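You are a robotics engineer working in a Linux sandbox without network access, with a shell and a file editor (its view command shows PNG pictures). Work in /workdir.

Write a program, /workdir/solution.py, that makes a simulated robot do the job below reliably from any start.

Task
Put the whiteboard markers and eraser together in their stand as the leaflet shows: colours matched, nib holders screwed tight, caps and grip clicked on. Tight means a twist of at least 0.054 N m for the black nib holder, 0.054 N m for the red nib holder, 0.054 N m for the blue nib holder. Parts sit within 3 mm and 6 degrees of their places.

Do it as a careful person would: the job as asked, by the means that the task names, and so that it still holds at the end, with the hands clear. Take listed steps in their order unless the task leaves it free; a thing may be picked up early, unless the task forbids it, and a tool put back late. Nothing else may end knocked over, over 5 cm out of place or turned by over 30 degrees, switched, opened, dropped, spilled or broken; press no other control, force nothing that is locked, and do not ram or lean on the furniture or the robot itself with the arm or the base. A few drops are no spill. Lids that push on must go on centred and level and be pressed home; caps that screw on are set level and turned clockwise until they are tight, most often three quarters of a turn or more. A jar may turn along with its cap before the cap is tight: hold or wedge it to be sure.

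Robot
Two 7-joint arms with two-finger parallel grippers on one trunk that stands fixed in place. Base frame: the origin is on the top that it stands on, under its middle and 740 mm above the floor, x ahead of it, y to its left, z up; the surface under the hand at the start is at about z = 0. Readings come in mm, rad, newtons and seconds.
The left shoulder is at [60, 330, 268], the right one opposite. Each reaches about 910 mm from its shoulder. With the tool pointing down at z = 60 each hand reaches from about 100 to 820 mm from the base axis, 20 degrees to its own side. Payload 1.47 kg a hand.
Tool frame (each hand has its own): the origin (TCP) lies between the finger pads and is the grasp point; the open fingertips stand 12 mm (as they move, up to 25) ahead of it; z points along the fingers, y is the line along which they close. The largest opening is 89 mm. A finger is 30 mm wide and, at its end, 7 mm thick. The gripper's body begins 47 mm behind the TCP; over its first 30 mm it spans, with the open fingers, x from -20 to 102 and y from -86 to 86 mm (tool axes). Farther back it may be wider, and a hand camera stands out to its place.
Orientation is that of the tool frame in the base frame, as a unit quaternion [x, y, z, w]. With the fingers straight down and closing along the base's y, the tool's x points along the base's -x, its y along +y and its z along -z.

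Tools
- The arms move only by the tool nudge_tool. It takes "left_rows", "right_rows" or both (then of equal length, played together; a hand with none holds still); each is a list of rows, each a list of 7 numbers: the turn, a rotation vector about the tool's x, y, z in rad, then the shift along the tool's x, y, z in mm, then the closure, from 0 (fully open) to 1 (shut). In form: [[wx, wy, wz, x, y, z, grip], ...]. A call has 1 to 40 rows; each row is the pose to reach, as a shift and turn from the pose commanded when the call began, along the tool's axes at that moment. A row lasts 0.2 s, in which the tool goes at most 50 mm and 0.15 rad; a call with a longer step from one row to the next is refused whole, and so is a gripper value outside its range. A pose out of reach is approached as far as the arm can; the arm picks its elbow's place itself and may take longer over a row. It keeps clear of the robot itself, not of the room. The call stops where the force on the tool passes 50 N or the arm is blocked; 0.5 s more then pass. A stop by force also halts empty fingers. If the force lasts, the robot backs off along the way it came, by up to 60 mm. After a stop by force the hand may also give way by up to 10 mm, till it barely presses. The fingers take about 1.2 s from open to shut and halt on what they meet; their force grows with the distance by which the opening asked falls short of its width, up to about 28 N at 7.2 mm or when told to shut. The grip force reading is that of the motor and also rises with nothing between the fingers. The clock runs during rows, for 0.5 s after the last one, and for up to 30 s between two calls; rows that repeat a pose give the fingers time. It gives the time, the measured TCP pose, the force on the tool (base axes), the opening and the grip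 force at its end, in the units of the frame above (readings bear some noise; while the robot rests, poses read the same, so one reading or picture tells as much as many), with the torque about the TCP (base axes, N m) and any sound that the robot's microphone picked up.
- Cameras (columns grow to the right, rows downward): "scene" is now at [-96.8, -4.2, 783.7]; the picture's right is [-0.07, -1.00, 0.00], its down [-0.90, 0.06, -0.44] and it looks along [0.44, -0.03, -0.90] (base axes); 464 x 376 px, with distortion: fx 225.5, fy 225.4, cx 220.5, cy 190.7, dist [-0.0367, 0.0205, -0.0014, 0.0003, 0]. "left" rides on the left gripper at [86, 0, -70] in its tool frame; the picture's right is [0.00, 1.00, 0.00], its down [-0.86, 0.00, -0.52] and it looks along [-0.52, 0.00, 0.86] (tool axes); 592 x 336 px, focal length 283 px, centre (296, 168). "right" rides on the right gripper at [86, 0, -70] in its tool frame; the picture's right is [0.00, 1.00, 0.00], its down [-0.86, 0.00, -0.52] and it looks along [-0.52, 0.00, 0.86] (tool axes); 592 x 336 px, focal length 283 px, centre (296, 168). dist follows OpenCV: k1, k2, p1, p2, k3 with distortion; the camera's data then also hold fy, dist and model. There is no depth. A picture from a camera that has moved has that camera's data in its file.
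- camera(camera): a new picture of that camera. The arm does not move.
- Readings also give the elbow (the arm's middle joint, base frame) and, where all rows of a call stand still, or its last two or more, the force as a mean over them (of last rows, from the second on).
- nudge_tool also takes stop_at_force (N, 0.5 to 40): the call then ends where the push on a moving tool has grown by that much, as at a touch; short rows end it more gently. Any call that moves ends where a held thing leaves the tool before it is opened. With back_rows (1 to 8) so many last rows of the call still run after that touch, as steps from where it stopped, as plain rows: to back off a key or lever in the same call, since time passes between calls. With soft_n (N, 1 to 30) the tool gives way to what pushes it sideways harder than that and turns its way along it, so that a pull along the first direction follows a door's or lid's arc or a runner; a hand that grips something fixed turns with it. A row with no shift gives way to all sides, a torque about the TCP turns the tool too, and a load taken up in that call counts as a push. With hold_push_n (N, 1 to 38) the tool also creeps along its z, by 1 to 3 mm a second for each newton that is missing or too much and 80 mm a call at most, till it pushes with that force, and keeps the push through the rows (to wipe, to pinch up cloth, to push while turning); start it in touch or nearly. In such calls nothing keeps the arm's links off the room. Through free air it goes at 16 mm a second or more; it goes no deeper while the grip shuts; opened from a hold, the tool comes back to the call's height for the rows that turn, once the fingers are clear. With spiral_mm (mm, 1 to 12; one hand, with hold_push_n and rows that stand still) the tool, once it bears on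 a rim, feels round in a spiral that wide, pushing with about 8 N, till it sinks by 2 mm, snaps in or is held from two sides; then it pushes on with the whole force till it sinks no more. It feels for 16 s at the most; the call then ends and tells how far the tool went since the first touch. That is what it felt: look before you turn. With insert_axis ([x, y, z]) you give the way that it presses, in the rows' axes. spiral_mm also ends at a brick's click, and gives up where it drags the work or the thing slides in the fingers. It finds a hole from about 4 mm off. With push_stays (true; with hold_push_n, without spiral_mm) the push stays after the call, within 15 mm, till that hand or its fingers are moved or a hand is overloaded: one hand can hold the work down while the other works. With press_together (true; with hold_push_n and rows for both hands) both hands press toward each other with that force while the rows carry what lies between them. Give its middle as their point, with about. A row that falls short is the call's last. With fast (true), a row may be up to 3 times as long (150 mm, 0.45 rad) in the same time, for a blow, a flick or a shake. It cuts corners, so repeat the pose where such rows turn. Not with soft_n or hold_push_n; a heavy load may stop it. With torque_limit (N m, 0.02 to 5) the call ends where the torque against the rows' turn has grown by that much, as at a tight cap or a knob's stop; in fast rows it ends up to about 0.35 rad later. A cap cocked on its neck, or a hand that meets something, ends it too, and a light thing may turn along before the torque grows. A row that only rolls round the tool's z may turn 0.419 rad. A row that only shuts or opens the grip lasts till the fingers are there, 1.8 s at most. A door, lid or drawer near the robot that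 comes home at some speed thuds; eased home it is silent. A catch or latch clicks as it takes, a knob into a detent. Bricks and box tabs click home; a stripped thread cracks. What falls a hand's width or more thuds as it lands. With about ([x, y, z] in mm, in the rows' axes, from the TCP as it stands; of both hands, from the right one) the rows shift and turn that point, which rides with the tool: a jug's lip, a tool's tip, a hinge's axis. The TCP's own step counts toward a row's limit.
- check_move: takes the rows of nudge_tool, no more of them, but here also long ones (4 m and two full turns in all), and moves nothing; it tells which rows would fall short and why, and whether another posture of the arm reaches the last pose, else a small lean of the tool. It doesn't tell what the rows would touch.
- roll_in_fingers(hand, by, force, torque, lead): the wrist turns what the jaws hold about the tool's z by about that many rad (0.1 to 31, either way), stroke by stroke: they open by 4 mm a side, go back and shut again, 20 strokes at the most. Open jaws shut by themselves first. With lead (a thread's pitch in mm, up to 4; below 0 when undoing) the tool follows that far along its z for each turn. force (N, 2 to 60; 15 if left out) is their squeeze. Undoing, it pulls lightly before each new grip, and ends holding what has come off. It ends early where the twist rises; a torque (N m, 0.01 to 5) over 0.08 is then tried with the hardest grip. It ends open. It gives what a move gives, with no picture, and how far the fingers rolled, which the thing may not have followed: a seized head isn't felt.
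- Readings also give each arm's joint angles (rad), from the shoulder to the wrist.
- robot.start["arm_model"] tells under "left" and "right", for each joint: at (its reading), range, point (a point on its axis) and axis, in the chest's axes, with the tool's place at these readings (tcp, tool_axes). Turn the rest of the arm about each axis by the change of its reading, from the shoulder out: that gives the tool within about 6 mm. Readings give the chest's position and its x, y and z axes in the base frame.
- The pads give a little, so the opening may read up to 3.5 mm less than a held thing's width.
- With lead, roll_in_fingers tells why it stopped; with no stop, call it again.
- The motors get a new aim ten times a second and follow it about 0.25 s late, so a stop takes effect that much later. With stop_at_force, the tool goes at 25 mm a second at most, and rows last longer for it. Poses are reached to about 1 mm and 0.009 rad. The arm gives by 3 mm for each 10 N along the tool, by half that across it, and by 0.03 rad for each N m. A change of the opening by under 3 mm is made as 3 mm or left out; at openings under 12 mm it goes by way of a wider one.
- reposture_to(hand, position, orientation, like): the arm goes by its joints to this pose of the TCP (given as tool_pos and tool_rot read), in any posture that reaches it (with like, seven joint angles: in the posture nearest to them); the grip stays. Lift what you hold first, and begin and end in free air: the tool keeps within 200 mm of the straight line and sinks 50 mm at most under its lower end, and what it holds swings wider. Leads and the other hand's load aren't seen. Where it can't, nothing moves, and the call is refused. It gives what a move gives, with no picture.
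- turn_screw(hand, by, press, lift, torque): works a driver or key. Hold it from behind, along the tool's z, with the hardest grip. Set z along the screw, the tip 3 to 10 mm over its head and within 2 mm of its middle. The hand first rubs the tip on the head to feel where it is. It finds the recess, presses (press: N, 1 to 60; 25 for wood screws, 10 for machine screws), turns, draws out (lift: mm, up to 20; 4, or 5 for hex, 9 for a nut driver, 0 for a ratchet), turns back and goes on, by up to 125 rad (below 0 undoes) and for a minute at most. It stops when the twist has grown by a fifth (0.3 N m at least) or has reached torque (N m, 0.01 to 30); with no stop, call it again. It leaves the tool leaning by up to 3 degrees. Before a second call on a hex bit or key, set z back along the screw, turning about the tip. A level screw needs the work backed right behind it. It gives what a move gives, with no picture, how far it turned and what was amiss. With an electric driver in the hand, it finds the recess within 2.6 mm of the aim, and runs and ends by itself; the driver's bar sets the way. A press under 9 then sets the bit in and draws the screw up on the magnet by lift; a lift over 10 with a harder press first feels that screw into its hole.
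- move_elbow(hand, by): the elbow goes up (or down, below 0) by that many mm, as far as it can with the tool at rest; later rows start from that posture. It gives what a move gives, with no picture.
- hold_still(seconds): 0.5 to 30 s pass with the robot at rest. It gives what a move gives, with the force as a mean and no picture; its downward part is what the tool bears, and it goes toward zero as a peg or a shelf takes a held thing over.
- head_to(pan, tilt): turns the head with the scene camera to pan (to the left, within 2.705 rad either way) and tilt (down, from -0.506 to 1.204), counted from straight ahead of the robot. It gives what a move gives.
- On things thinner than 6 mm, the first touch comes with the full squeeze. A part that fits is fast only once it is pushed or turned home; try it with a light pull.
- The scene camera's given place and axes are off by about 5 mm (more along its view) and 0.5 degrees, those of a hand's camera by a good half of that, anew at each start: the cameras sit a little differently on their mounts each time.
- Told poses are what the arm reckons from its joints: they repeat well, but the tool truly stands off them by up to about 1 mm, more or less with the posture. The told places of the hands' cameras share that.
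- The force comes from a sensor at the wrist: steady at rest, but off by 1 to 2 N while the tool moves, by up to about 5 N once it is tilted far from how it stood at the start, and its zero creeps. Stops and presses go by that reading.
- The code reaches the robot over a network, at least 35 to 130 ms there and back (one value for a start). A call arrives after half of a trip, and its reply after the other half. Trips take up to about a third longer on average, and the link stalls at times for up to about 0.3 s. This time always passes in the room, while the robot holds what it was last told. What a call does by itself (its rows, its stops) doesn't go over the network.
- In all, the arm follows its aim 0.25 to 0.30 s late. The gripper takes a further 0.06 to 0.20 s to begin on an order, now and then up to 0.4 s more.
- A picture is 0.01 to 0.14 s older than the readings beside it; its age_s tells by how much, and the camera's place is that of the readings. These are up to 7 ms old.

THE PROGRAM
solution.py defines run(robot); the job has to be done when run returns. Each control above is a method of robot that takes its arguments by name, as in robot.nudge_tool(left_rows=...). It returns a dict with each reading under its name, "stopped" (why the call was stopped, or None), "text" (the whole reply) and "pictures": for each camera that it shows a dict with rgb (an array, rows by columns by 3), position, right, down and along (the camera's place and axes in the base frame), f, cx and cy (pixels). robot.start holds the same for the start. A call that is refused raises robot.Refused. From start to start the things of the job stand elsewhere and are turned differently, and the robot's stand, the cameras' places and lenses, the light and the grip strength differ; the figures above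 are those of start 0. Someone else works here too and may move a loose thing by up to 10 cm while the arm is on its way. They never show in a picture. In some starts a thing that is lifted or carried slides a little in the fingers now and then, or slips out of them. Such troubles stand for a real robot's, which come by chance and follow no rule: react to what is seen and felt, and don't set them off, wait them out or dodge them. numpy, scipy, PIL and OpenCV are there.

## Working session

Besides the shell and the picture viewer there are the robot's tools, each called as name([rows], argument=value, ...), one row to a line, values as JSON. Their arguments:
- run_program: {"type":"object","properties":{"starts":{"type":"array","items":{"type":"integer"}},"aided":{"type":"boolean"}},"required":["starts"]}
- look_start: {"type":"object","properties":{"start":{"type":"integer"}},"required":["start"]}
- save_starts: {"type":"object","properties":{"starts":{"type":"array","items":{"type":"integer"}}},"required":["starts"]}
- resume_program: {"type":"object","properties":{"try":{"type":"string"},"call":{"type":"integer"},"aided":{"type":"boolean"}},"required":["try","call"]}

Start 0 reads:
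time: 0.0
left_tool_pos: [396.8, 295.5, 295.3]
left_tool_rot: [-0.001, 1.0, 0.001, 0.0]
left_wrist_force: [0.0, 0.0, 0.0]
left_moment: [0.0, 0.0, 0.0]
left_grip_width: 88.8
left_gripper_force: 0.1
left_joint angles: [1.36, -0.894, -0.855, 2.251, -0.63, 1.574, -2.409]
left_elbow: [55.2, 540.1, 479.0]
right_tool_pos: [383.8, -77.1, 334.6]
right_tool_rot: [-0.002, 1.0, 0.0, 0.003]
right_wrist_force: [0.0, 0.0, 0.0]
right_moment: [0.0, 0.0, 0.0]
right_grip_width: 88.8
right_gripper_force: 0.1
right_joint angles: [0.763, -0.234, -0.086, 1.981, -0.024, 1.389, -2.461]
right_elbow: [51.0, -345.0, 564.9]
chest position: [0.1, -0.1, 267.9]
chest axes: [[1.0, 0.0, 0.0], [0.0, 1.0, 0.0], [0.0, 0.0, 1.0]]
head pan, tilt: [-0.065, 1.119]
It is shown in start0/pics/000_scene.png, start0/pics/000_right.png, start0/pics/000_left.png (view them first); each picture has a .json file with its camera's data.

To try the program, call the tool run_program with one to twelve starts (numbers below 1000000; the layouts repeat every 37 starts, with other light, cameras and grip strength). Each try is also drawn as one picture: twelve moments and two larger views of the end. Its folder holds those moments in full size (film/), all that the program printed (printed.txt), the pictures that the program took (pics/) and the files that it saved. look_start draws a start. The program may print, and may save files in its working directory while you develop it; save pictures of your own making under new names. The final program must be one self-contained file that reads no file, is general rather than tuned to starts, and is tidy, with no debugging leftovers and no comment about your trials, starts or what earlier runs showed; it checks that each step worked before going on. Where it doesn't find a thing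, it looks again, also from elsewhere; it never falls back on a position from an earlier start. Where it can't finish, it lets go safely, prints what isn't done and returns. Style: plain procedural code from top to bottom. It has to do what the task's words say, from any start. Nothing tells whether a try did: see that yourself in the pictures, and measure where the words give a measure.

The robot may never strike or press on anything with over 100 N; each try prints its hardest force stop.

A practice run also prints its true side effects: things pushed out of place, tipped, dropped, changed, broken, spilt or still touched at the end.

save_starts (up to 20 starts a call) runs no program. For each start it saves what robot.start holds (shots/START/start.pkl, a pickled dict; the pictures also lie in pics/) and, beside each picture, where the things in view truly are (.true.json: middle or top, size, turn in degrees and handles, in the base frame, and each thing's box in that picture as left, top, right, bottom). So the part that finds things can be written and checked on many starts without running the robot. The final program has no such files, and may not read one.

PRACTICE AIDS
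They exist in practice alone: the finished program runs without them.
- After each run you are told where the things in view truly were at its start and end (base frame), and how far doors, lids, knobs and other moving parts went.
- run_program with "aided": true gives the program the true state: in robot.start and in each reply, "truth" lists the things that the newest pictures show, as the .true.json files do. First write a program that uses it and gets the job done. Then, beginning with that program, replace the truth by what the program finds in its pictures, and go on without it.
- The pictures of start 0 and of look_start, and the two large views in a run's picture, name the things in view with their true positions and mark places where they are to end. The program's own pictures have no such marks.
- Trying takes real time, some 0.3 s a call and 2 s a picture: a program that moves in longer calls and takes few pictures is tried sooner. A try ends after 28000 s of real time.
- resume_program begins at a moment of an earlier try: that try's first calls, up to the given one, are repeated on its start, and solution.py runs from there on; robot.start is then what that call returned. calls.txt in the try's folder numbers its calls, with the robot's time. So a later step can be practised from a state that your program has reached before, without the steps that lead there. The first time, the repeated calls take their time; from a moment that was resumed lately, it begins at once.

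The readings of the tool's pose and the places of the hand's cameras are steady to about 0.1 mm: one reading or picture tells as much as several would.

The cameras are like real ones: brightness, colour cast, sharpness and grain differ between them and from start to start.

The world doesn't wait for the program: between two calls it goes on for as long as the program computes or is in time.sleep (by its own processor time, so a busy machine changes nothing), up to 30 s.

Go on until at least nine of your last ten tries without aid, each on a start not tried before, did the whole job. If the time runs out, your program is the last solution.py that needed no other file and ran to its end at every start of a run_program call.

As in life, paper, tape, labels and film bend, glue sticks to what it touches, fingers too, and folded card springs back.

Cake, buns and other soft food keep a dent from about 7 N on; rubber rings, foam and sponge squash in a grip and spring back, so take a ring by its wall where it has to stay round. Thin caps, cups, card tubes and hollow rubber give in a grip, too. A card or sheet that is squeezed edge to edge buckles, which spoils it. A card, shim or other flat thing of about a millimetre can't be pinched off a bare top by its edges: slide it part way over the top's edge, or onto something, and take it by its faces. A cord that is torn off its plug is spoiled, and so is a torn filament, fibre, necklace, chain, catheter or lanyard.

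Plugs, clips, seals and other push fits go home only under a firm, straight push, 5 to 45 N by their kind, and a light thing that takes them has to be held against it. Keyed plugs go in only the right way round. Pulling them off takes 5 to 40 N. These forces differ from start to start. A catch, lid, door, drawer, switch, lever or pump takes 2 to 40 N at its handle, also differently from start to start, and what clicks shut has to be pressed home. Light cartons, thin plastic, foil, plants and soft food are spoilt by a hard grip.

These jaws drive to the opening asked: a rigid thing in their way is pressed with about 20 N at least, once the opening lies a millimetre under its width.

```bash
cd /workdir; ls -laR . | head -50; cat start0/pics/*.json; nproc; free -g; python3 -V
```

```text
.:
total 16
drwxr-xr-x  4 agent agent 4096 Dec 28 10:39 .
drwxr-xr-x 22 root  root  4096 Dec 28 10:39 ..
drwxr-xr-x  2 agent agent 4096 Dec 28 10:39 pics
drwxr-xr-x  3 agent agent 4096 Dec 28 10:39 start0

./pics:
total 8
drwxr-xr-x 2 agent agent 4096 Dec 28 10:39 .
drwxr-xr-x 4 agent agent 4096 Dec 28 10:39 ..

./start0:
total 12
drwxr-xr-x 3 agent agent 4096 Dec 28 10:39 .
drwxr-xr-x 4 agent agent 4096 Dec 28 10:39 ..
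drwxr-xr-x 2 agent agent 4096 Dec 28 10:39 pics

./start0/pics:
total 816
drwxr-xr-x 2 agent agent   4096 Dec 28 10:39 .
drwxr-xr-x 3 agent agent   4096 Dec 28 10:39 ..
-rw-r--r-- 1 agent agent    192 Jan  1  1970 000_left.json
-rw-r--r-- 1 agent agent 266734 Jan  1  1970 000_left.png
-rw-r--r-- 1 agent agent    191 Jan  1  1970 000_right.json
-rw-r--r-- 1 agent agent 250141 Jan  1  1970 000_right.png
-rw-r--r-- 1 agent agent    273 Jan  1  1970 000_scene.json
-rw-r--r-- 1 agent agent 289296 Jan  1  1970 000_scene.png
{"position": [310.5, 295.7, 364.5], "right": [-0.0019, 1.0, 0.0021], "down": [0.8561, 0.0005, 0.5169], "along": [0.5169, 0.0028, -0.8561], "f": 282.6, "cx": 296.0, "cy": 168.0, "age_s": 0.119}{"position": [296.4, -76.6, 403.8], "right": [-0.0048, 1.0, 0.0006], "down": [0.8532, 0.0038, 0.5216], "along": [0.5216, 0.003, -0.8532], "f": 282.6, "cx": 296.0, "cy": 168.0, "age_s": 0.118}{"position": [-96.8, -4.2, 783.7], "right": [-0.065, -0.9979, 0.0], "down": [-0.8977, 0.0585, -0.4366], "along": [0.4357, -0.0284, -0.8996], "f": 225.5, "cx": 220.5, "cy": 190.7, "fy": 225.4, "dist": [-0.0367, 0.0205, -0.0014, 0.0003, 0], "model": "radial", "age_s": 0.128}2
               total        used        free      shared  buff/cache   available
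Mem:               3           0           3           0           0           3
Swap:              0           0           0
Python 3.13.15
```

View /workdir/start0/pics/000_scene.png

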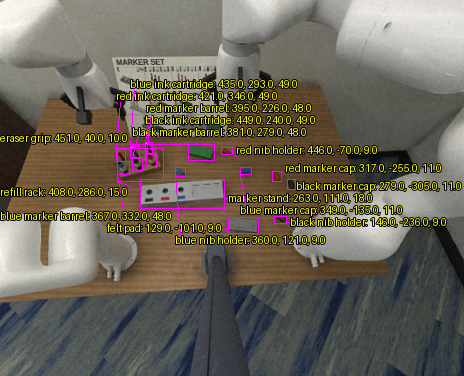

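View /workdir/start0/pics/000_right.png

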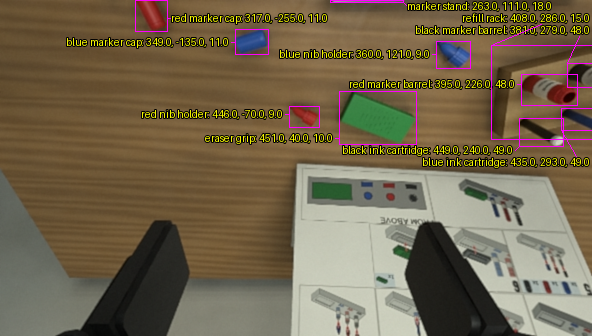

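View /workdir/start0/pics/000_left.png

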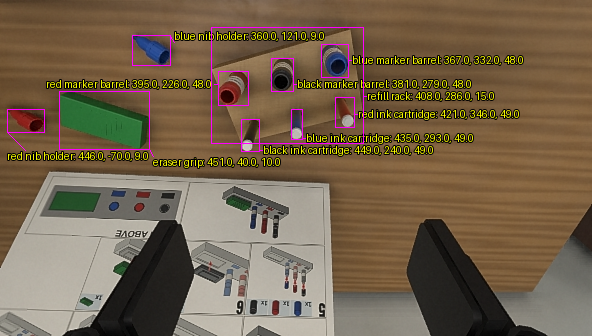

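save_starts(starts=[0,1,2,3,4,5,6,7,8,9,10,11,12,13,14,15,16,17,18,19])

```text
shots/0: start.pkl, pics/000_scene.true.json, pics/000_right.true.json, pics/000_left.true.json
shots/1: start.pkl, pics/000_scene.true.json, pics/000_right.true.json, pics/000_left.true.json
shots/2: start.pkl, pics/000_scene.true.json, pics/000_right.true.json, pics/000_left.true.json
shots/3: start.pkl, pics/000_scene.true.json, pics/000_right.true.json, pics/000_left.true.json
shots/4: start.pkl, pics/000_scene.true.json, pics/000_right.true.json, pics/000_left.true.json
shots/5: start.pkl, pics/000_scene.true.json, pics/000_right.true.json, pics/000_left.true.json
shots/6: start.pkl, pics/000_scene.true.json, pics/000_right.true.json, pics/000_left.true.json
shots/7: start.pkl, pics/000_scene.true.json, pics/000_right.true.json, pics/000_left.true.json
shots/8: start.pkl, pics/000_scene.true.json, pics/000_right.true.json, pics/000_left.true.json
shots/9: start.pkl, pics/000_scene.true.json, pics/000_right.true.json, pics/000_left.true.json
shots/10: start.pkl, pics/000_scene.true.json, pics/000_right.true.json, pics/000_left.true.json
shots/11: start.pkl, pics/000_scene.true.json, pics/000_right.true.json, pics/000_left.true.json
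shots/12: start.pkl, pics/000_scene.true.json, pics/000_right.true.json, pics/000_left.true.json
shots/13: start.pkl, pics/000_scene.true.json, pics/000_right.true.json, pics/000_left.true.json
shots/14: start.pkl, pics/000_scene.true.json, pics/000_right.true.json, pics/000_left.true.json
shots/15: start.pkl, pics/000_scene.true.json, pics/000_right.true.json, pics/000_left.true.json
shots/16: start.pkl, pics/000_scene.true.json, pics/000_right.true.json, pics/000_left.true.json
shots/17: start.pkl, pics/000_scene.true.json, pics/000_right.true.json, pics/000_left.true.json
shots/18: start.pkl, pics/000_scene.true.json, pics/000_right.true.json, pics/000_left.true.json
shots/19: start.pkl, pics/000_scene.true.json, pics/000_right.true.json, pics/000_left.true.json
```

```bash
cd /workdir; ls -la shots/0 shots/0/pics; cat shots/0/pics/000_scene.true.json; python3 -c "
import pickle
s=pickle.load(open('shots/0/start.pkl','rb'))
for k,v in s.items():
    if k=='pictures':
        for c,p in v.items(): print(c,{a:(b if a!='rgb' else b.shape) for a,b in p.items()})
    else: print(k,repr(v))
"
```

```text
shots/0:
total 1696
drwxr-xr-x  3 agent agent    4096 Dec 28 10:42 .
drwxr-xr-x 22 agent agent    4096 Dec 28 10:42 ..
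drwxr-xr-x  2 agent agent    4096 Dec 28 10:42 pics
-rw-r--r--  1 agent agent 1721713 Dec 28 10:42 start.pkl

shots/0/pics:
total 804
drwxr-xr-x 2 agent agent   4096 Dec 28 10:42 .
drwxr-xr-x 3 agent agent   4096 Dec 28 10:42 ..
-rw-r--r-- 1 agent agent    192 Jan  1  1970 000_left.json
-rw-r--r-- 1 agent agent 261557 Jan  1  1970 000_left.png
-rw-r--r-- 1 agent agent   2573 Jan  1  1970 000_left.true.json
-rw-r--r-- 1 agent agent    191 Jan  1  1970 000_right.json
-rw-r--r-- 1 agent agent 240048 Jan  1  1970 000_right.png
-rw-r--r-- 1 agent agent   2600 Jan  1  1970 000_right.true.json
-rw-r--r-- 1 agent agent    273 Jan  1  1970 000_scene.json
-rw-r--r-- 1 agent agent 284605 Jan  1  1970 000_scene.png
-rw-r--r-- 1 agent agent   2761 Jan  1  1970 000_scene.true.json
{"time_s": 0.0, "things": [{"name": "marker stand", "centre": [263.0, 111.0, 18.0], "size": [300.0, 76.0, 36.0], "yaw": -89.0, "tilt": 0, "foot_top_z": [0.0, 36.0], "box": [140, 179, 224, 208]}, {"name": "black marker barrel", "centre": [381.0, 279.0, 48.0], "size": [21.0, 21.0, 86.0], "yaw": -75.0, "tilt": 0, "foot_top_z": [5.0, 91.0], "box": [132, 157, 142, 170]}, {"name": "black ink cartridge", "centre": [449.0, 240.0, 49.0], "size": [12.0, 12.0, 88.0], "yaw": -75.0, "tilt": 0, "foot_top_z": [5.0, 93.0], "box": [145, 142, 152, 154]}, {"name": "red marker barrel", "centre": [395.0, 226.0, 48.0], "size": [21.0, 21.0, 86.0], "yaw": -75.0, "tilt": 0, "foot_top_z": [5.0, 91.0], "box": [146, 153, 156, 167]}, {"name": "red ink cartridge", "centre": [421.0, 346.0, 49.0], "size": [12.0, 12.0, 88.0], "yaw": -75.0, "tilt": 0, "foot_top_z": [5.0, 93.0], "box": [116, 149, 125, 161]}, {"name": "blue marker barrel", "centre": [367.0, 332.0, 48.0], "size": [21.0, 21.0, 86.0], "yaw": -75.0, "tilt": 0, "foot_top_z": [5.0,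 91.0], "box": [117, 161, 129, 174]}, {"name": "blue ink cartridge", "centre": [435.0, 293.0, 49.0], "size": [12.0, 12.0, 88.0], "yaw": -75.0, "tilt": 0, "foot_top_z": [5.0, 93.0], "box": [130, 146, 139, 158]}, {"name": "felt pad", "centre": [129.0, -101.0, 9.0], "size": [100.0, 44.0, 18.0], "yaw": 80.0, "tilt": 0, "foot_top_z": [0.0, 18.0], "box": [228, 217, 258, 233]}, {"name": "black nib holder", "centre": [146.0, -236.0, 9.0], "size": [21.0, 21.0, 44.0], "yaw": 98.0, "tilt": 105, "foot_top_z": [-9.0, 26.0], "box": [274, 216, 286, 223]}, {"name": "black marker cap", "centre": [279.0, -305.0, 11.0], "size": [21.0, 21.0, 36.0], "yaw": 8.0, "tilt": 90, "foot_top_z": [0.0, 21.0], "box": [287, 179, 295, 189]}, {"name": "red nib holder", "centre": [446.0, -70.0, 9.0], "size": [21.0, 21.0, 44.0], "yaw": -115.0, "tilt": 105, "foot_top_z": [-7.0, 25.0], "box": [221, 147, 232, 154]}, {"name": "red marker cap", "centre": [317.0, -255.0, 11.0], "size": [21.0, 21.0, 36.0], "yaw": -162.0, "tilt": 90, "foot_top_z": [0.0, 21.0], "box": [272, 171, 281, 181]}, {"name": "blue nib holder", "centre": [360.0, 121.0, 9.0], "size": [21.0, 21.0, 44.0], "yaw": -158.0, "tilt": 105, "foot_top_z": [-9.0, 26.0], "box": [175, 167, 185, 176]}, {"name": "blue marker cap", "centre": [349.0, -135.0, 11.0], "size": [21.0, 21.0, 36.0], "yaw": -74.0, "tilt": 90, "foot_top_z": [0.0, 21.0], "box": [240, 167, 251, 174]}, {"name": "eraser grip", "centre": [451.0, 40.0, 10.0], "size": [100.0, 44.0, 20.0], "yaw": 69.0, "tilt": 0, "foot_top_z": [0.0, 20.0], "box": [188, 144, 214, 160]}, {"name": "refill rack", "centre": [408.0, 286.0, 15.0], "size": [160.0, 96.0, 30.0], "yaw": -75.0, "tilt": 0, "foot_top_z": [0.0, 30.0], "box": [117, 148, 163, 181]}]}stopped None
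text 'time: 0.0\nleft_tool_pos: [396.8, 295.5, 295.3]\nleft_tool_rot: [-0.001, 1.0, 0.001, 0.0]\nleft_wrist_force: [0.0, 0.0, 0.0]\nleft_moment: [0.0, 0.0, 0.0]\nleft_grip_width: 88.8\nleft_gripper_force: 0.1\nleft_joint angles: [1.36, -0.894, -0.855, 2.251, -0.63, 1.574, -2.409]\nleft_elbow: [55.2, 540.1, 479.0]\nright_tool_pos: [383.8, -77.1, 334.6]\nright_tool_rot: [-0.002, 1.0, 0.0, 0.003]\nright_wrist_force: [0.0, 0.0, 0.0]\nright_moment: [0.0, 0.0, 0.0]\nright_grip_width: 88.8\nright_gripper_force: 0.1\nright_joint angles: [0.763, -0.234, -0.086, 1.981, -0.024, 1.389, -2.461]\nright_elbow: [51.0, -345.0, 564.9]\nchest position: [0.1, -0.1, 267.9]\nchest axes: [[1.0, 0.0, 0.0], [0.0, 1.0, 0.0], [0.0, 0.0, 1.0]]\nhead pan, tilt: [-0.065, 1.119]'
time 0.0
left_tool_pos [396.8, 295.5, 295.3]
left_tool_rot [-0.001, 1.0, 0.001, 0.0]
left_wrist_force [0.0, 0.0, 0.0]
left_moment [0.0, 0.0, 0.0]
left_grip_width 88.8
left_gripper_force 0.1
left_joint angles [1.36, -0.894, -0.855, 2.251, -0.63, 1.574, -2.409]
left_elbow [55.2, 540.1, 479.0]
right_tool_pos [383.8, -77.1, 334.6]
right_tool_rot [-0.002, 1.0, 0.0, 0.003]
right_wrist_force [0.0, 0.0, 0.0]
right_moment [0.0, 0.0, 0.0]
right_grip_width 88.8
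right_gripper_force 0.1
right_joint angles [0.763, -0.234, -0.086, 1.981, -0.024, 1.389, -2.461]
right_elbow [51.0, -345.0, 564.9]
chest position [0.1, -0.1, 267.9]
chest axes [[1.0, 0.0, 0.0], [0.0, 1.0, 0.0], [0.0, 0.0, 1.0]]
head pan, tilt [-0.065, 1.119]
scene {'position': array([-96.8,  -4.2, 783.7]), 'right': array([-0.065 , -0.9979,  0.    ]), 'down': array([-0.8977,  0.0585, -0.4366]), 'along': array([ 0.4357, -0.0284, -0.8996]), 'f': 225.5, 'cx': 220.5, 'cy': 190.7, 'fy': 225.4, 'dist': array([-0.0367,  0.0205, -0.0014,  0.0003,  0.    ]), 'model': 'radial', 'age_s': 0.128, 'rgb': (376, 464, 3)}
right {'position': array([296.4, -76.6, 403.8]), 'right': array([-4.8e-03,  1.0e+00,  6.0e-04]), 'down': array([0.8532, 0.0038, 0.5216]), 'along': array([ 0.5216,  0.003 , -0.8532]), 'f': 282.6, 'cx': 296.0, 'cy': 168.0, 'age_s': 0.118, 'rgb': (336, 592, 3)}
left {'position': array([310.5, 295.7, 364.5]), 'right': array([-0.0019,  1.    ,  0.0021]), 'down': array([8.561e-01, 5.000e-04, 5.169e-01]), 'along': array([ 0.5169,  0.0028, -0.8561]), 'f': 282.6, 'cx': 296.0, 'cy': 168.0, 'age_s': 0.119, 'rgb': (336, 592, 3)}
arm_model {'left': {'at': [1.35891, -0.89326, -0.85556, 2.25095, -0.62971, 1.57499, -2.4089], 'range': [[-3.05433, 3.05433], [-2.02458, 2.05949], [-3.05433, 3.05433], [-0.05236, 3.15905], [-3.05433, 3.05433], [-1.65806, 3.10669], [-3.05433, 3.05433]], 'point': [[60.0, 330.0, 0.0], [60.0, 330.0, 0.0], [12.0, 553.2, 183.7], [55.3, 540.4, 210.5], [340.5, 345.7, 274.2], [340.5, 345.7, 274.2], [397.0, 295.0, 177.1]], 'axis': [[0.0, 0.0, -1.0], [0.9776, 0.2104, 0.0], [0.1639, -0.7616, -0.6269], [0.5415, 0.6007, -0.5882], [-0.7442, 0.668, -0.003], [0.668, 0.7442, 0.0008], [0.0003, -0.0014, 1.0]], 'slides': [False, False, False, False, False, False, False], 'tcp': [396.9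, 295.3, 27.3], 'tool_axes': [[-1.0, -0.0012, 0.0003], [-0.0012, 1.0, 0.0014], [-0.0003, 0.0014, -1.0]]}, 'right': {'at': [0.76341, -0.2344, -0.0857, 1.9813, -0.02356, 1.38998, -2.46144], 'range': [[-3.05433, 3.05433], [-2.02458, 2.05949], [-3.05433, 3.05433], [-0.05236, 3.15905], [-3.05433, 3.05433], [-1.65806, 3.10669], [-3.05433, 3.05433]], 'point': [[60.0, -330.0, 0.0], [60.0, -330.0, 0.0], [10.8, -377.0, 285.0], [50.7, -345.1, 297.2], [323.7, -124.8, 313.1], [323.7, -124.8, 313.1], [383.1, -76.7, 216.4]], 'axis': [[0.0, 0.0, 1.0], [-0.6914, 0.7225, 0.0], [-0.1678, -0.1605, 0.9727], [-0.6287, 0.7774, 0.0199], [0.7632, 0.6217, -0.1761], [-0.6321, 0.7749, -0.0034], [0.0052, -0.0001, -1.0]], 'slides': [False, False, False, False, False, False, False], 'tcp': [383.8, -76.8, 66.7], 'tool_axes': [[-1.0, -0.0041, -0.0052], [-0.0041, 1.0, -0.0002], [0.0052, -0.0001, -1.0]]}}
```

save_starts(starts=[20,21,22,23,24,25,26,27,28,29,30,31,32,33,34,35,36])

```text
shots/20: start.pkl, pics/000_scene.true.json, pics/000_right.true.json, pics/000_left.true.json
shots/21: start.pkl, pics/000_scene.true.json, pics/000_right.true.json, pics/000_left.true.json
shots/22: start.pkl, pics/000_scene.true.json, pics/000_right.true.json, pics/000_left.true.json
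shots/23: start.pkl, pics/000_scene.true.json, pics/000_right.true.json, pics/000_left.true.json
shots/24: start.pkl, pics/000_scene.true.json, pics/000_right.true.json, pics/000_left.true.json
shots/25: start.pkl, pics/000_scene.true.json, pics/000_right.true.json, pics/000_left.true.json
shots/26: start.pkl, pics/000_scene.true.json, pics/000_right.true.json, pics/000_left.true.json
shots/27: start.pkl, pics/000_scene.true.json, pics/000_right.true.json, pics/000_left.true.json
shots/28: start.pkl, pics/000_scene.true.json, pics/000_right.true.json, pics/000_left.true.json
shots/29: start.pkl, pics/000_scene.true.json, pics/000_right.true.json, pics/000_left.true.json
shots/30: start.pkl, pics/000_scene.true.json, pics/000_right.true.json, pics/000_left.true.json
shots/31: start.pkl, pics/000_scene.true.json, pics/000_right.true.json, pics/000_left.true.json
shots/32: start.pkl, pics/000_scene.true.json, pics/000_right.true.json, pics/000_left.true.json
shots/33: start.pkl, pics/000_scene.true.json, pics/000_right.true.json, pics/000_left.true.json
shots/34: start.pkl, pics/000_scene.true.json, pics/000_right.true.json, pics/000_left.true.json
shots/35: start.pkl, pics/000_scene.true.json, pics/000_right.true.json, pics/000_left.true.json
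shots/36: start.pkl, pics/000_scene.true.json, pics/000_right.true.json, pics/000_left.true.json
```

```bash
cd /workdir; mkdir -p dev view; cat > dev/sheet.py <<'E'
import sys
from PIL import Image
def sheet(paths,out,cols,scale=1):
    ims=[Image.open(p).convert('RGB') for p in paths]
    w,h=ims[0].size; w=int(w*scale);h=int(h*scale)
    rows=(len(ims)+cols-1)//cols
    S=Image.new('RGB',(w*cols,h*rows))
    for i,im in enumerate(ims): S.paste(im.resize((w,h),Image.LANCZOS),((i%cols)*w,(i//cols)*h))
    S.save(out)
if __name__=='__main__':
    sheet(sys.argv[4:],sys.argv[1],int(sys.argv[2]),float(sys.argv[3]))
E
python3 dev/sheet.py view/a.png 1 3 shots/0/pics/000_scene.png
python3 - <<'E'
import json
for s in range(37):
    t=json.load(open(f'/workdir/shots/{s}/pics/000_scene.true.json'))['things']
    d={x['name']:x for x in t}
    def f(n):
        if n not in d: return '   --   '
        x=d[n]; return '%4d,%4d/%4d'%(x['centre'][0],x['centre'][1],x['yaw'])
    print(s,len(t),'stand',f('marker stand'),'rack',f('refill rack'),'felt',f('felt pad'),'grip',f('eraser grip'), [n for n in d if not any(k in n for k in ['marker','ink','nib','felt','grip','rack'])], d['marker stand']['size'],d['black marker barrel']['size'])
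E
```

```text
0 16 stand  263, 111/ -89 rack  408, 286/ -75 felt  129,-101/  80 grip  451,  40/  69 [] [300.0, 76.0, 36.0] [21.0, 21.0, 86.0]
1 16 stand  186,-234/  97 rack  155,-515/  89 felt  376, -12/-101 grip  190,  88/ -58 [] [300.0, 76.0, 36.0] [21.0, 21.0, 86.0]
2 16 stand  262,  80/ -87 rack  272, 358/-106 felt  411,  86/-159 grip  413, -55/   1 ['leaflet'] [300.0, 76.0, 36.0] [21.0, 21.0, 86.0]
3 16 stand  247, 171/ -17 rack    --    felt  321, -64/ -31 grip  282,-224/ 138 ['leaflet'] [300.0, 76.0, 36.0] [21.0, 21.0, 86.0]
4 16 stand  253,  36/ -91 rack  348, 369/ -71 felt  400, 117/-107 grip  301,-227/ -79 [] [300.0, 76.0, 36.0] [21.0, 21.0, 86.0]
5 16 stand  166,  21/  64 rack  402, 231/ -86 felt  331, -21/  79 grip  477,-219/  22 [] [300.0, 76.0, 36.0] [21.0, 21.0, 86.0]
6 15 stand  248, 180/-175 rack  273, 360/ -57 felt  131, -97/ -11 grip  472,-144/ -57 ['leaflet'] [300.0, 76.0, 36.0] [21.0, 21.0, 86.0]
7 16 stand  318, 179/-171 rack    --    felt  387, -40/ 163 grip  390,-159/ 128 ['leaflet'] [300.0, 76.0, 36.0] [21.0, 21.0, 86.0]
8 16 stand  458,-174/-172 rack    --    felt  376,  86/  21 grip  304,-303/ -11 ['leaflet'] [300.0, 76.0, 36.0] [21.0, 21.0, 86.0]
9 16 stand  278,  74/ -94 rack    --    felt  398, 186/   5 grip  385,-180/ -69 ['leaflet'] [300.0, 76.0, 36.0] [21.0, 21.0, 86.0]
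10 16 stand  269, -17/ -96 rack    --    felt  396,  84/  38 grip  395,-405/ -46 ['leaflet'] [300.0, 76.0, 36.0] [21.0, 21.0, 86.0]
11 16 stand  137,  77/  81 rack    --    felt  370,  68/  -5 grip  155,-249/ 173 ['leaflet'] [300.0, 76.0, 36.0] [21.0, 21.0, 86.0]
12 16 stand  260, 248/ -89 rack  172, 540/ -87 felt  436, -22/  98 grip   72, 170/ -64 [] [300.0, 76.0, 36.0] [21.0, 21.0, 86.0]
13 16 stand  329,-253/ 101 rack    --    felt  431,-549/  -4 grip  306,-491/ 153 ['leaflet'] [300.0, 76.0, 36.0] [21.0, 21.0, 86.0]
14 16 stand  275,  50/ -90 rack  393, 272/ -92 felt   79,-157/ -30 grip  126, -44/  88 [] [300.0, 76.0, 36.0] [21.0, 21.0, 86.0]
15 16 stand  270,  80/ -88 rack    --    felt  373, 173/ 114 grip  203,-177/ 108 ['leaflet'] [300.0, 76.0, 36.0] [21.0, 21.0, 86.0]
16 16 stand  192, -29/ 133 rack  413, 170/ -82 felt  432,-143/  69 grip  372,-477/  42 ['leaflet'] [300.0, 76.0, 36.0] [21.0, 21.0, 86.0]
17 16 stand  271, -41/  80 rack    --    felt  408,   0/  -2 grip  491,-218/  46 ['leaflet'] [300.0, 76.0, 36.0] [21.0, 21.0, 86.0]
18 16 stand  287,  88/ -82 rack  354, 424/ -60 felt  399, -55/  74 grip  138, 124/-143 [] [300.0, 76.0, 36.0] [21.0, 21.0, 86.0]
19 15 stand  264,-157/ -89 rack  391, 149/-102 felt  398,-167/   3 grip    --    ['leaflet'] [300.0, 76.0, 36.0] [21.0, 21.0, 86.0]
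20 16 stand  306,  43/ -94 rack    --    felt  178,  25/-135 grip  425,-152/-153 ['leaflet'] [300.0, 76.0, 36.0] [21.0, 21.0, 86.0]
21 16 stand  273, 163/  13 rack  312, 345/ -82 felt  313,  12/ 161 grip  351,-106/-162 ['leaflet'] [300.0, 76.0, 36.0] [21.0, 21.0, 86.0]
22 16 stand  227,  92/ -87 rack  328, 402/ -92 felt  393, -83/ -97 grip  359,-226/ 107 [] [300.0, 76.0, 36.0] [21.0, 21.0, 86.0]
23 16 stand  282,-115/ -96 rack    --    felt  435,-266/-101 grip  424,-402/  -4 ['leaflet'] [300.0, 76.0, 36.0] [21.0, 21.0, 86.0]
24 16 stand  174, -92/ -91 rack  353, 129/-124 felt  268,-419/  12 grip  462,-536/ -12 ['leaflet'] [300.0, 76.0, 36.0] [21.0, 21.0, 86.0]
25 16 stand  275, 250/ -90 rack  198, 506/ -96 felt  440, 270/ -66 grip  353,  28/  56 [] [300.0, 76.0, 36.0] [21.0, 21.0, 86.0]
26 16 stand  407, -31/ -94 rack    --    felt  221,-275/ -65 grip  315,-512/-165 ['leaflet'] [300.0, 76.0, 36.0] [21.0, 21.0, 86.0]
27 16 stand  275,  50/ -90 rack  274, 384/ -63 felt  470, -99/-165 grip  402,-243/ -41 [] [300.0, 76.0, 36.0] [21.0, 21.0, 86.0]
28 16 stand  279, -55/  91 rack    --    felt  388, 153/ -79 grip  517,-227/  64 ['leaflet'] [300.0, 76.0, 36.0] [21.0, 21.0, 86.0]
29 16 stand  367, 284/ 168 rack    --    felt  443,  46/ -81 grip  193,-206/ 140 ['leaflet'] [300.0, 76.0, 36.0] [21.0, 21.0, 86.0]
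30 16 stand   83, 155/  24 rack    --    felt  203,-339/ -66 grip   83,-133/  54 ['leaflet'] [300.0, 76.0, 36.0] [21.0, 21.0, 86.0]
31 16 stand  275,  62/   2 rack  343, 230/ -52 felt  473, -41/ -94 grip  349,-472/ -78 ['leaflet'] [300.0, 76.0, 36.0] [21.0, 21.0, 86.0]
32 16 stand  275, -50/ -90 rack  310, 236/ -56 felt  390,-249/-132 grip  360,-412/  31 [] [300.0, 76.0, 36.0] [21.0, 21.0, 86.0]
33 16 stand  218, 138/-178 rack    --    felt  264,  10/ -16 grip  206,-335/  77 ['leaflet'] [300.0, 76.0, 36.0] [21.0, 21.0, 86.0]
34 16 stand  200,-194/ 106 rack    --    felt  359, -60/ 159 grip  410,-439/ 149 ['leaflet'] [300.0, 76.0, 36.0] [21.0, 21.0, 86.0]
35 16 stand  252, -91/ -93 rack  336, 376/-121 felt  422,-103/-114 grip  419,  83/ 112 [] [300.0, 76.0, 36.0] [21.0, 21.0, 86.0]
36 15 stand  225, 100/ -90 rack  342, 372/ -68 felt  342,  88/ -33 grip  508,-129/ 128 ['leaflet'] [300.0, 76.0, 36.0] [21.0, 21.0, 86.0]
```

View /workdir/view/a.png

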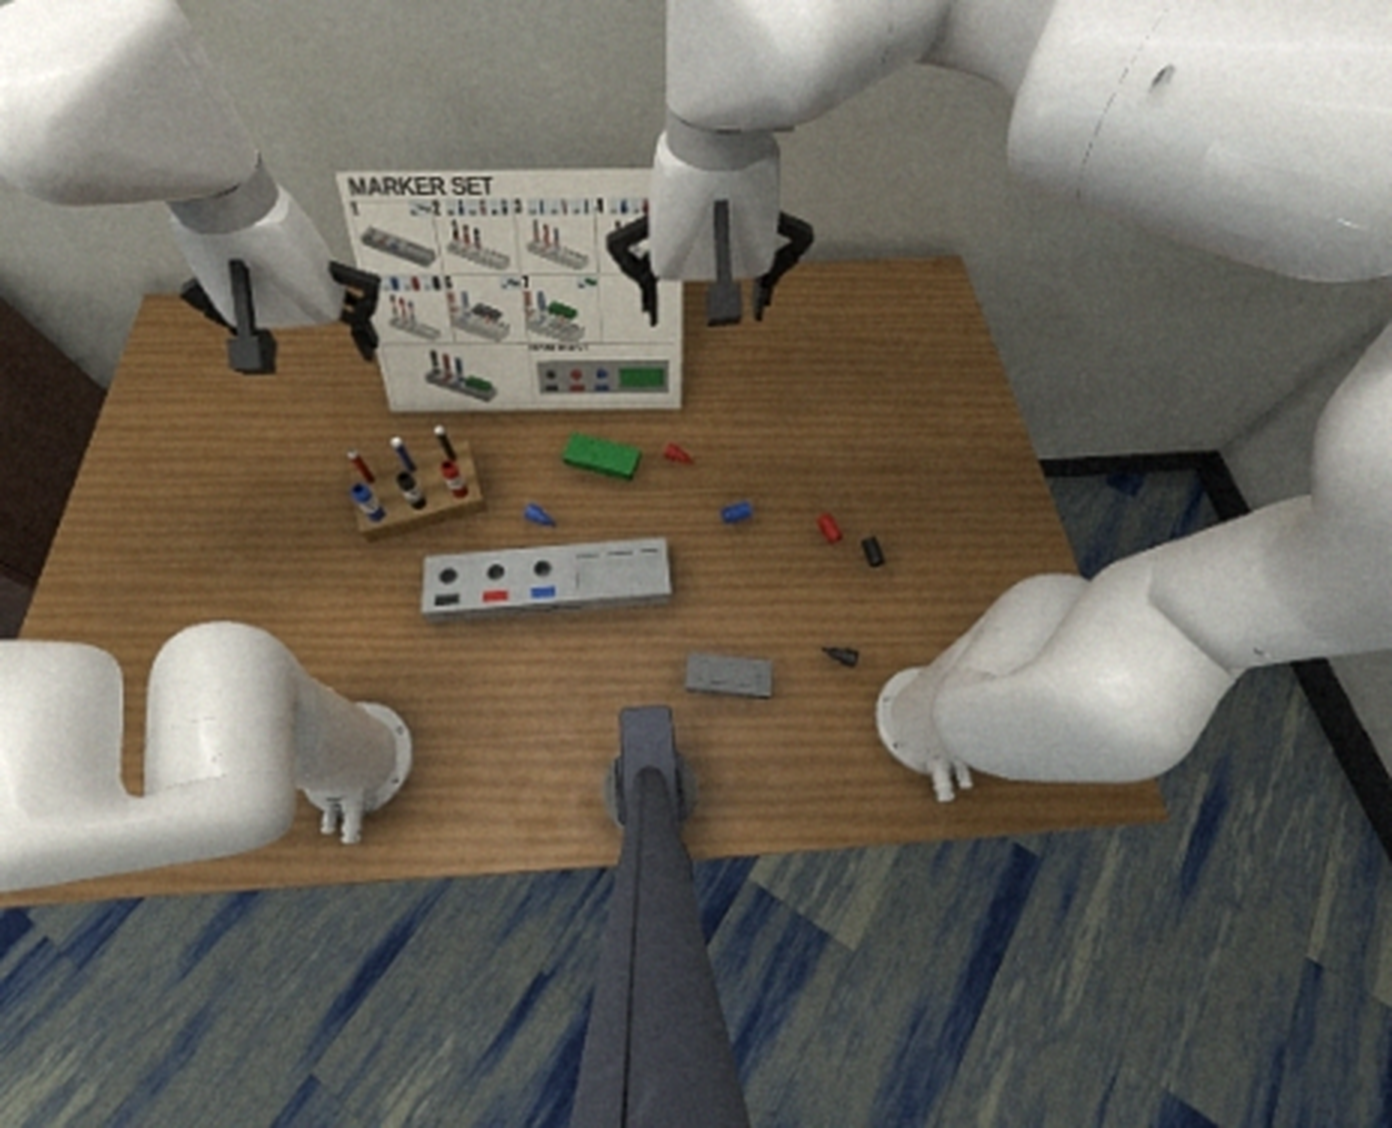

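```bash
cd /workdir; python3 dev/sheet.py view/a.png 4 1 $(for i in $(seq 1 12); do echo shots/$i/pics/000_scene.png; done); python3 dev/sheet.py view/b.png 4 1 $(for i in $(seq 13 24); do echo shots/$i/pics/000_scene.png; done); python3 dev/sheet.py view/c.png 4 1 $(for i in $(seq 25 36); do echo shots/$i/pics/000_scene.png; done)
```

```text
(no output)
```

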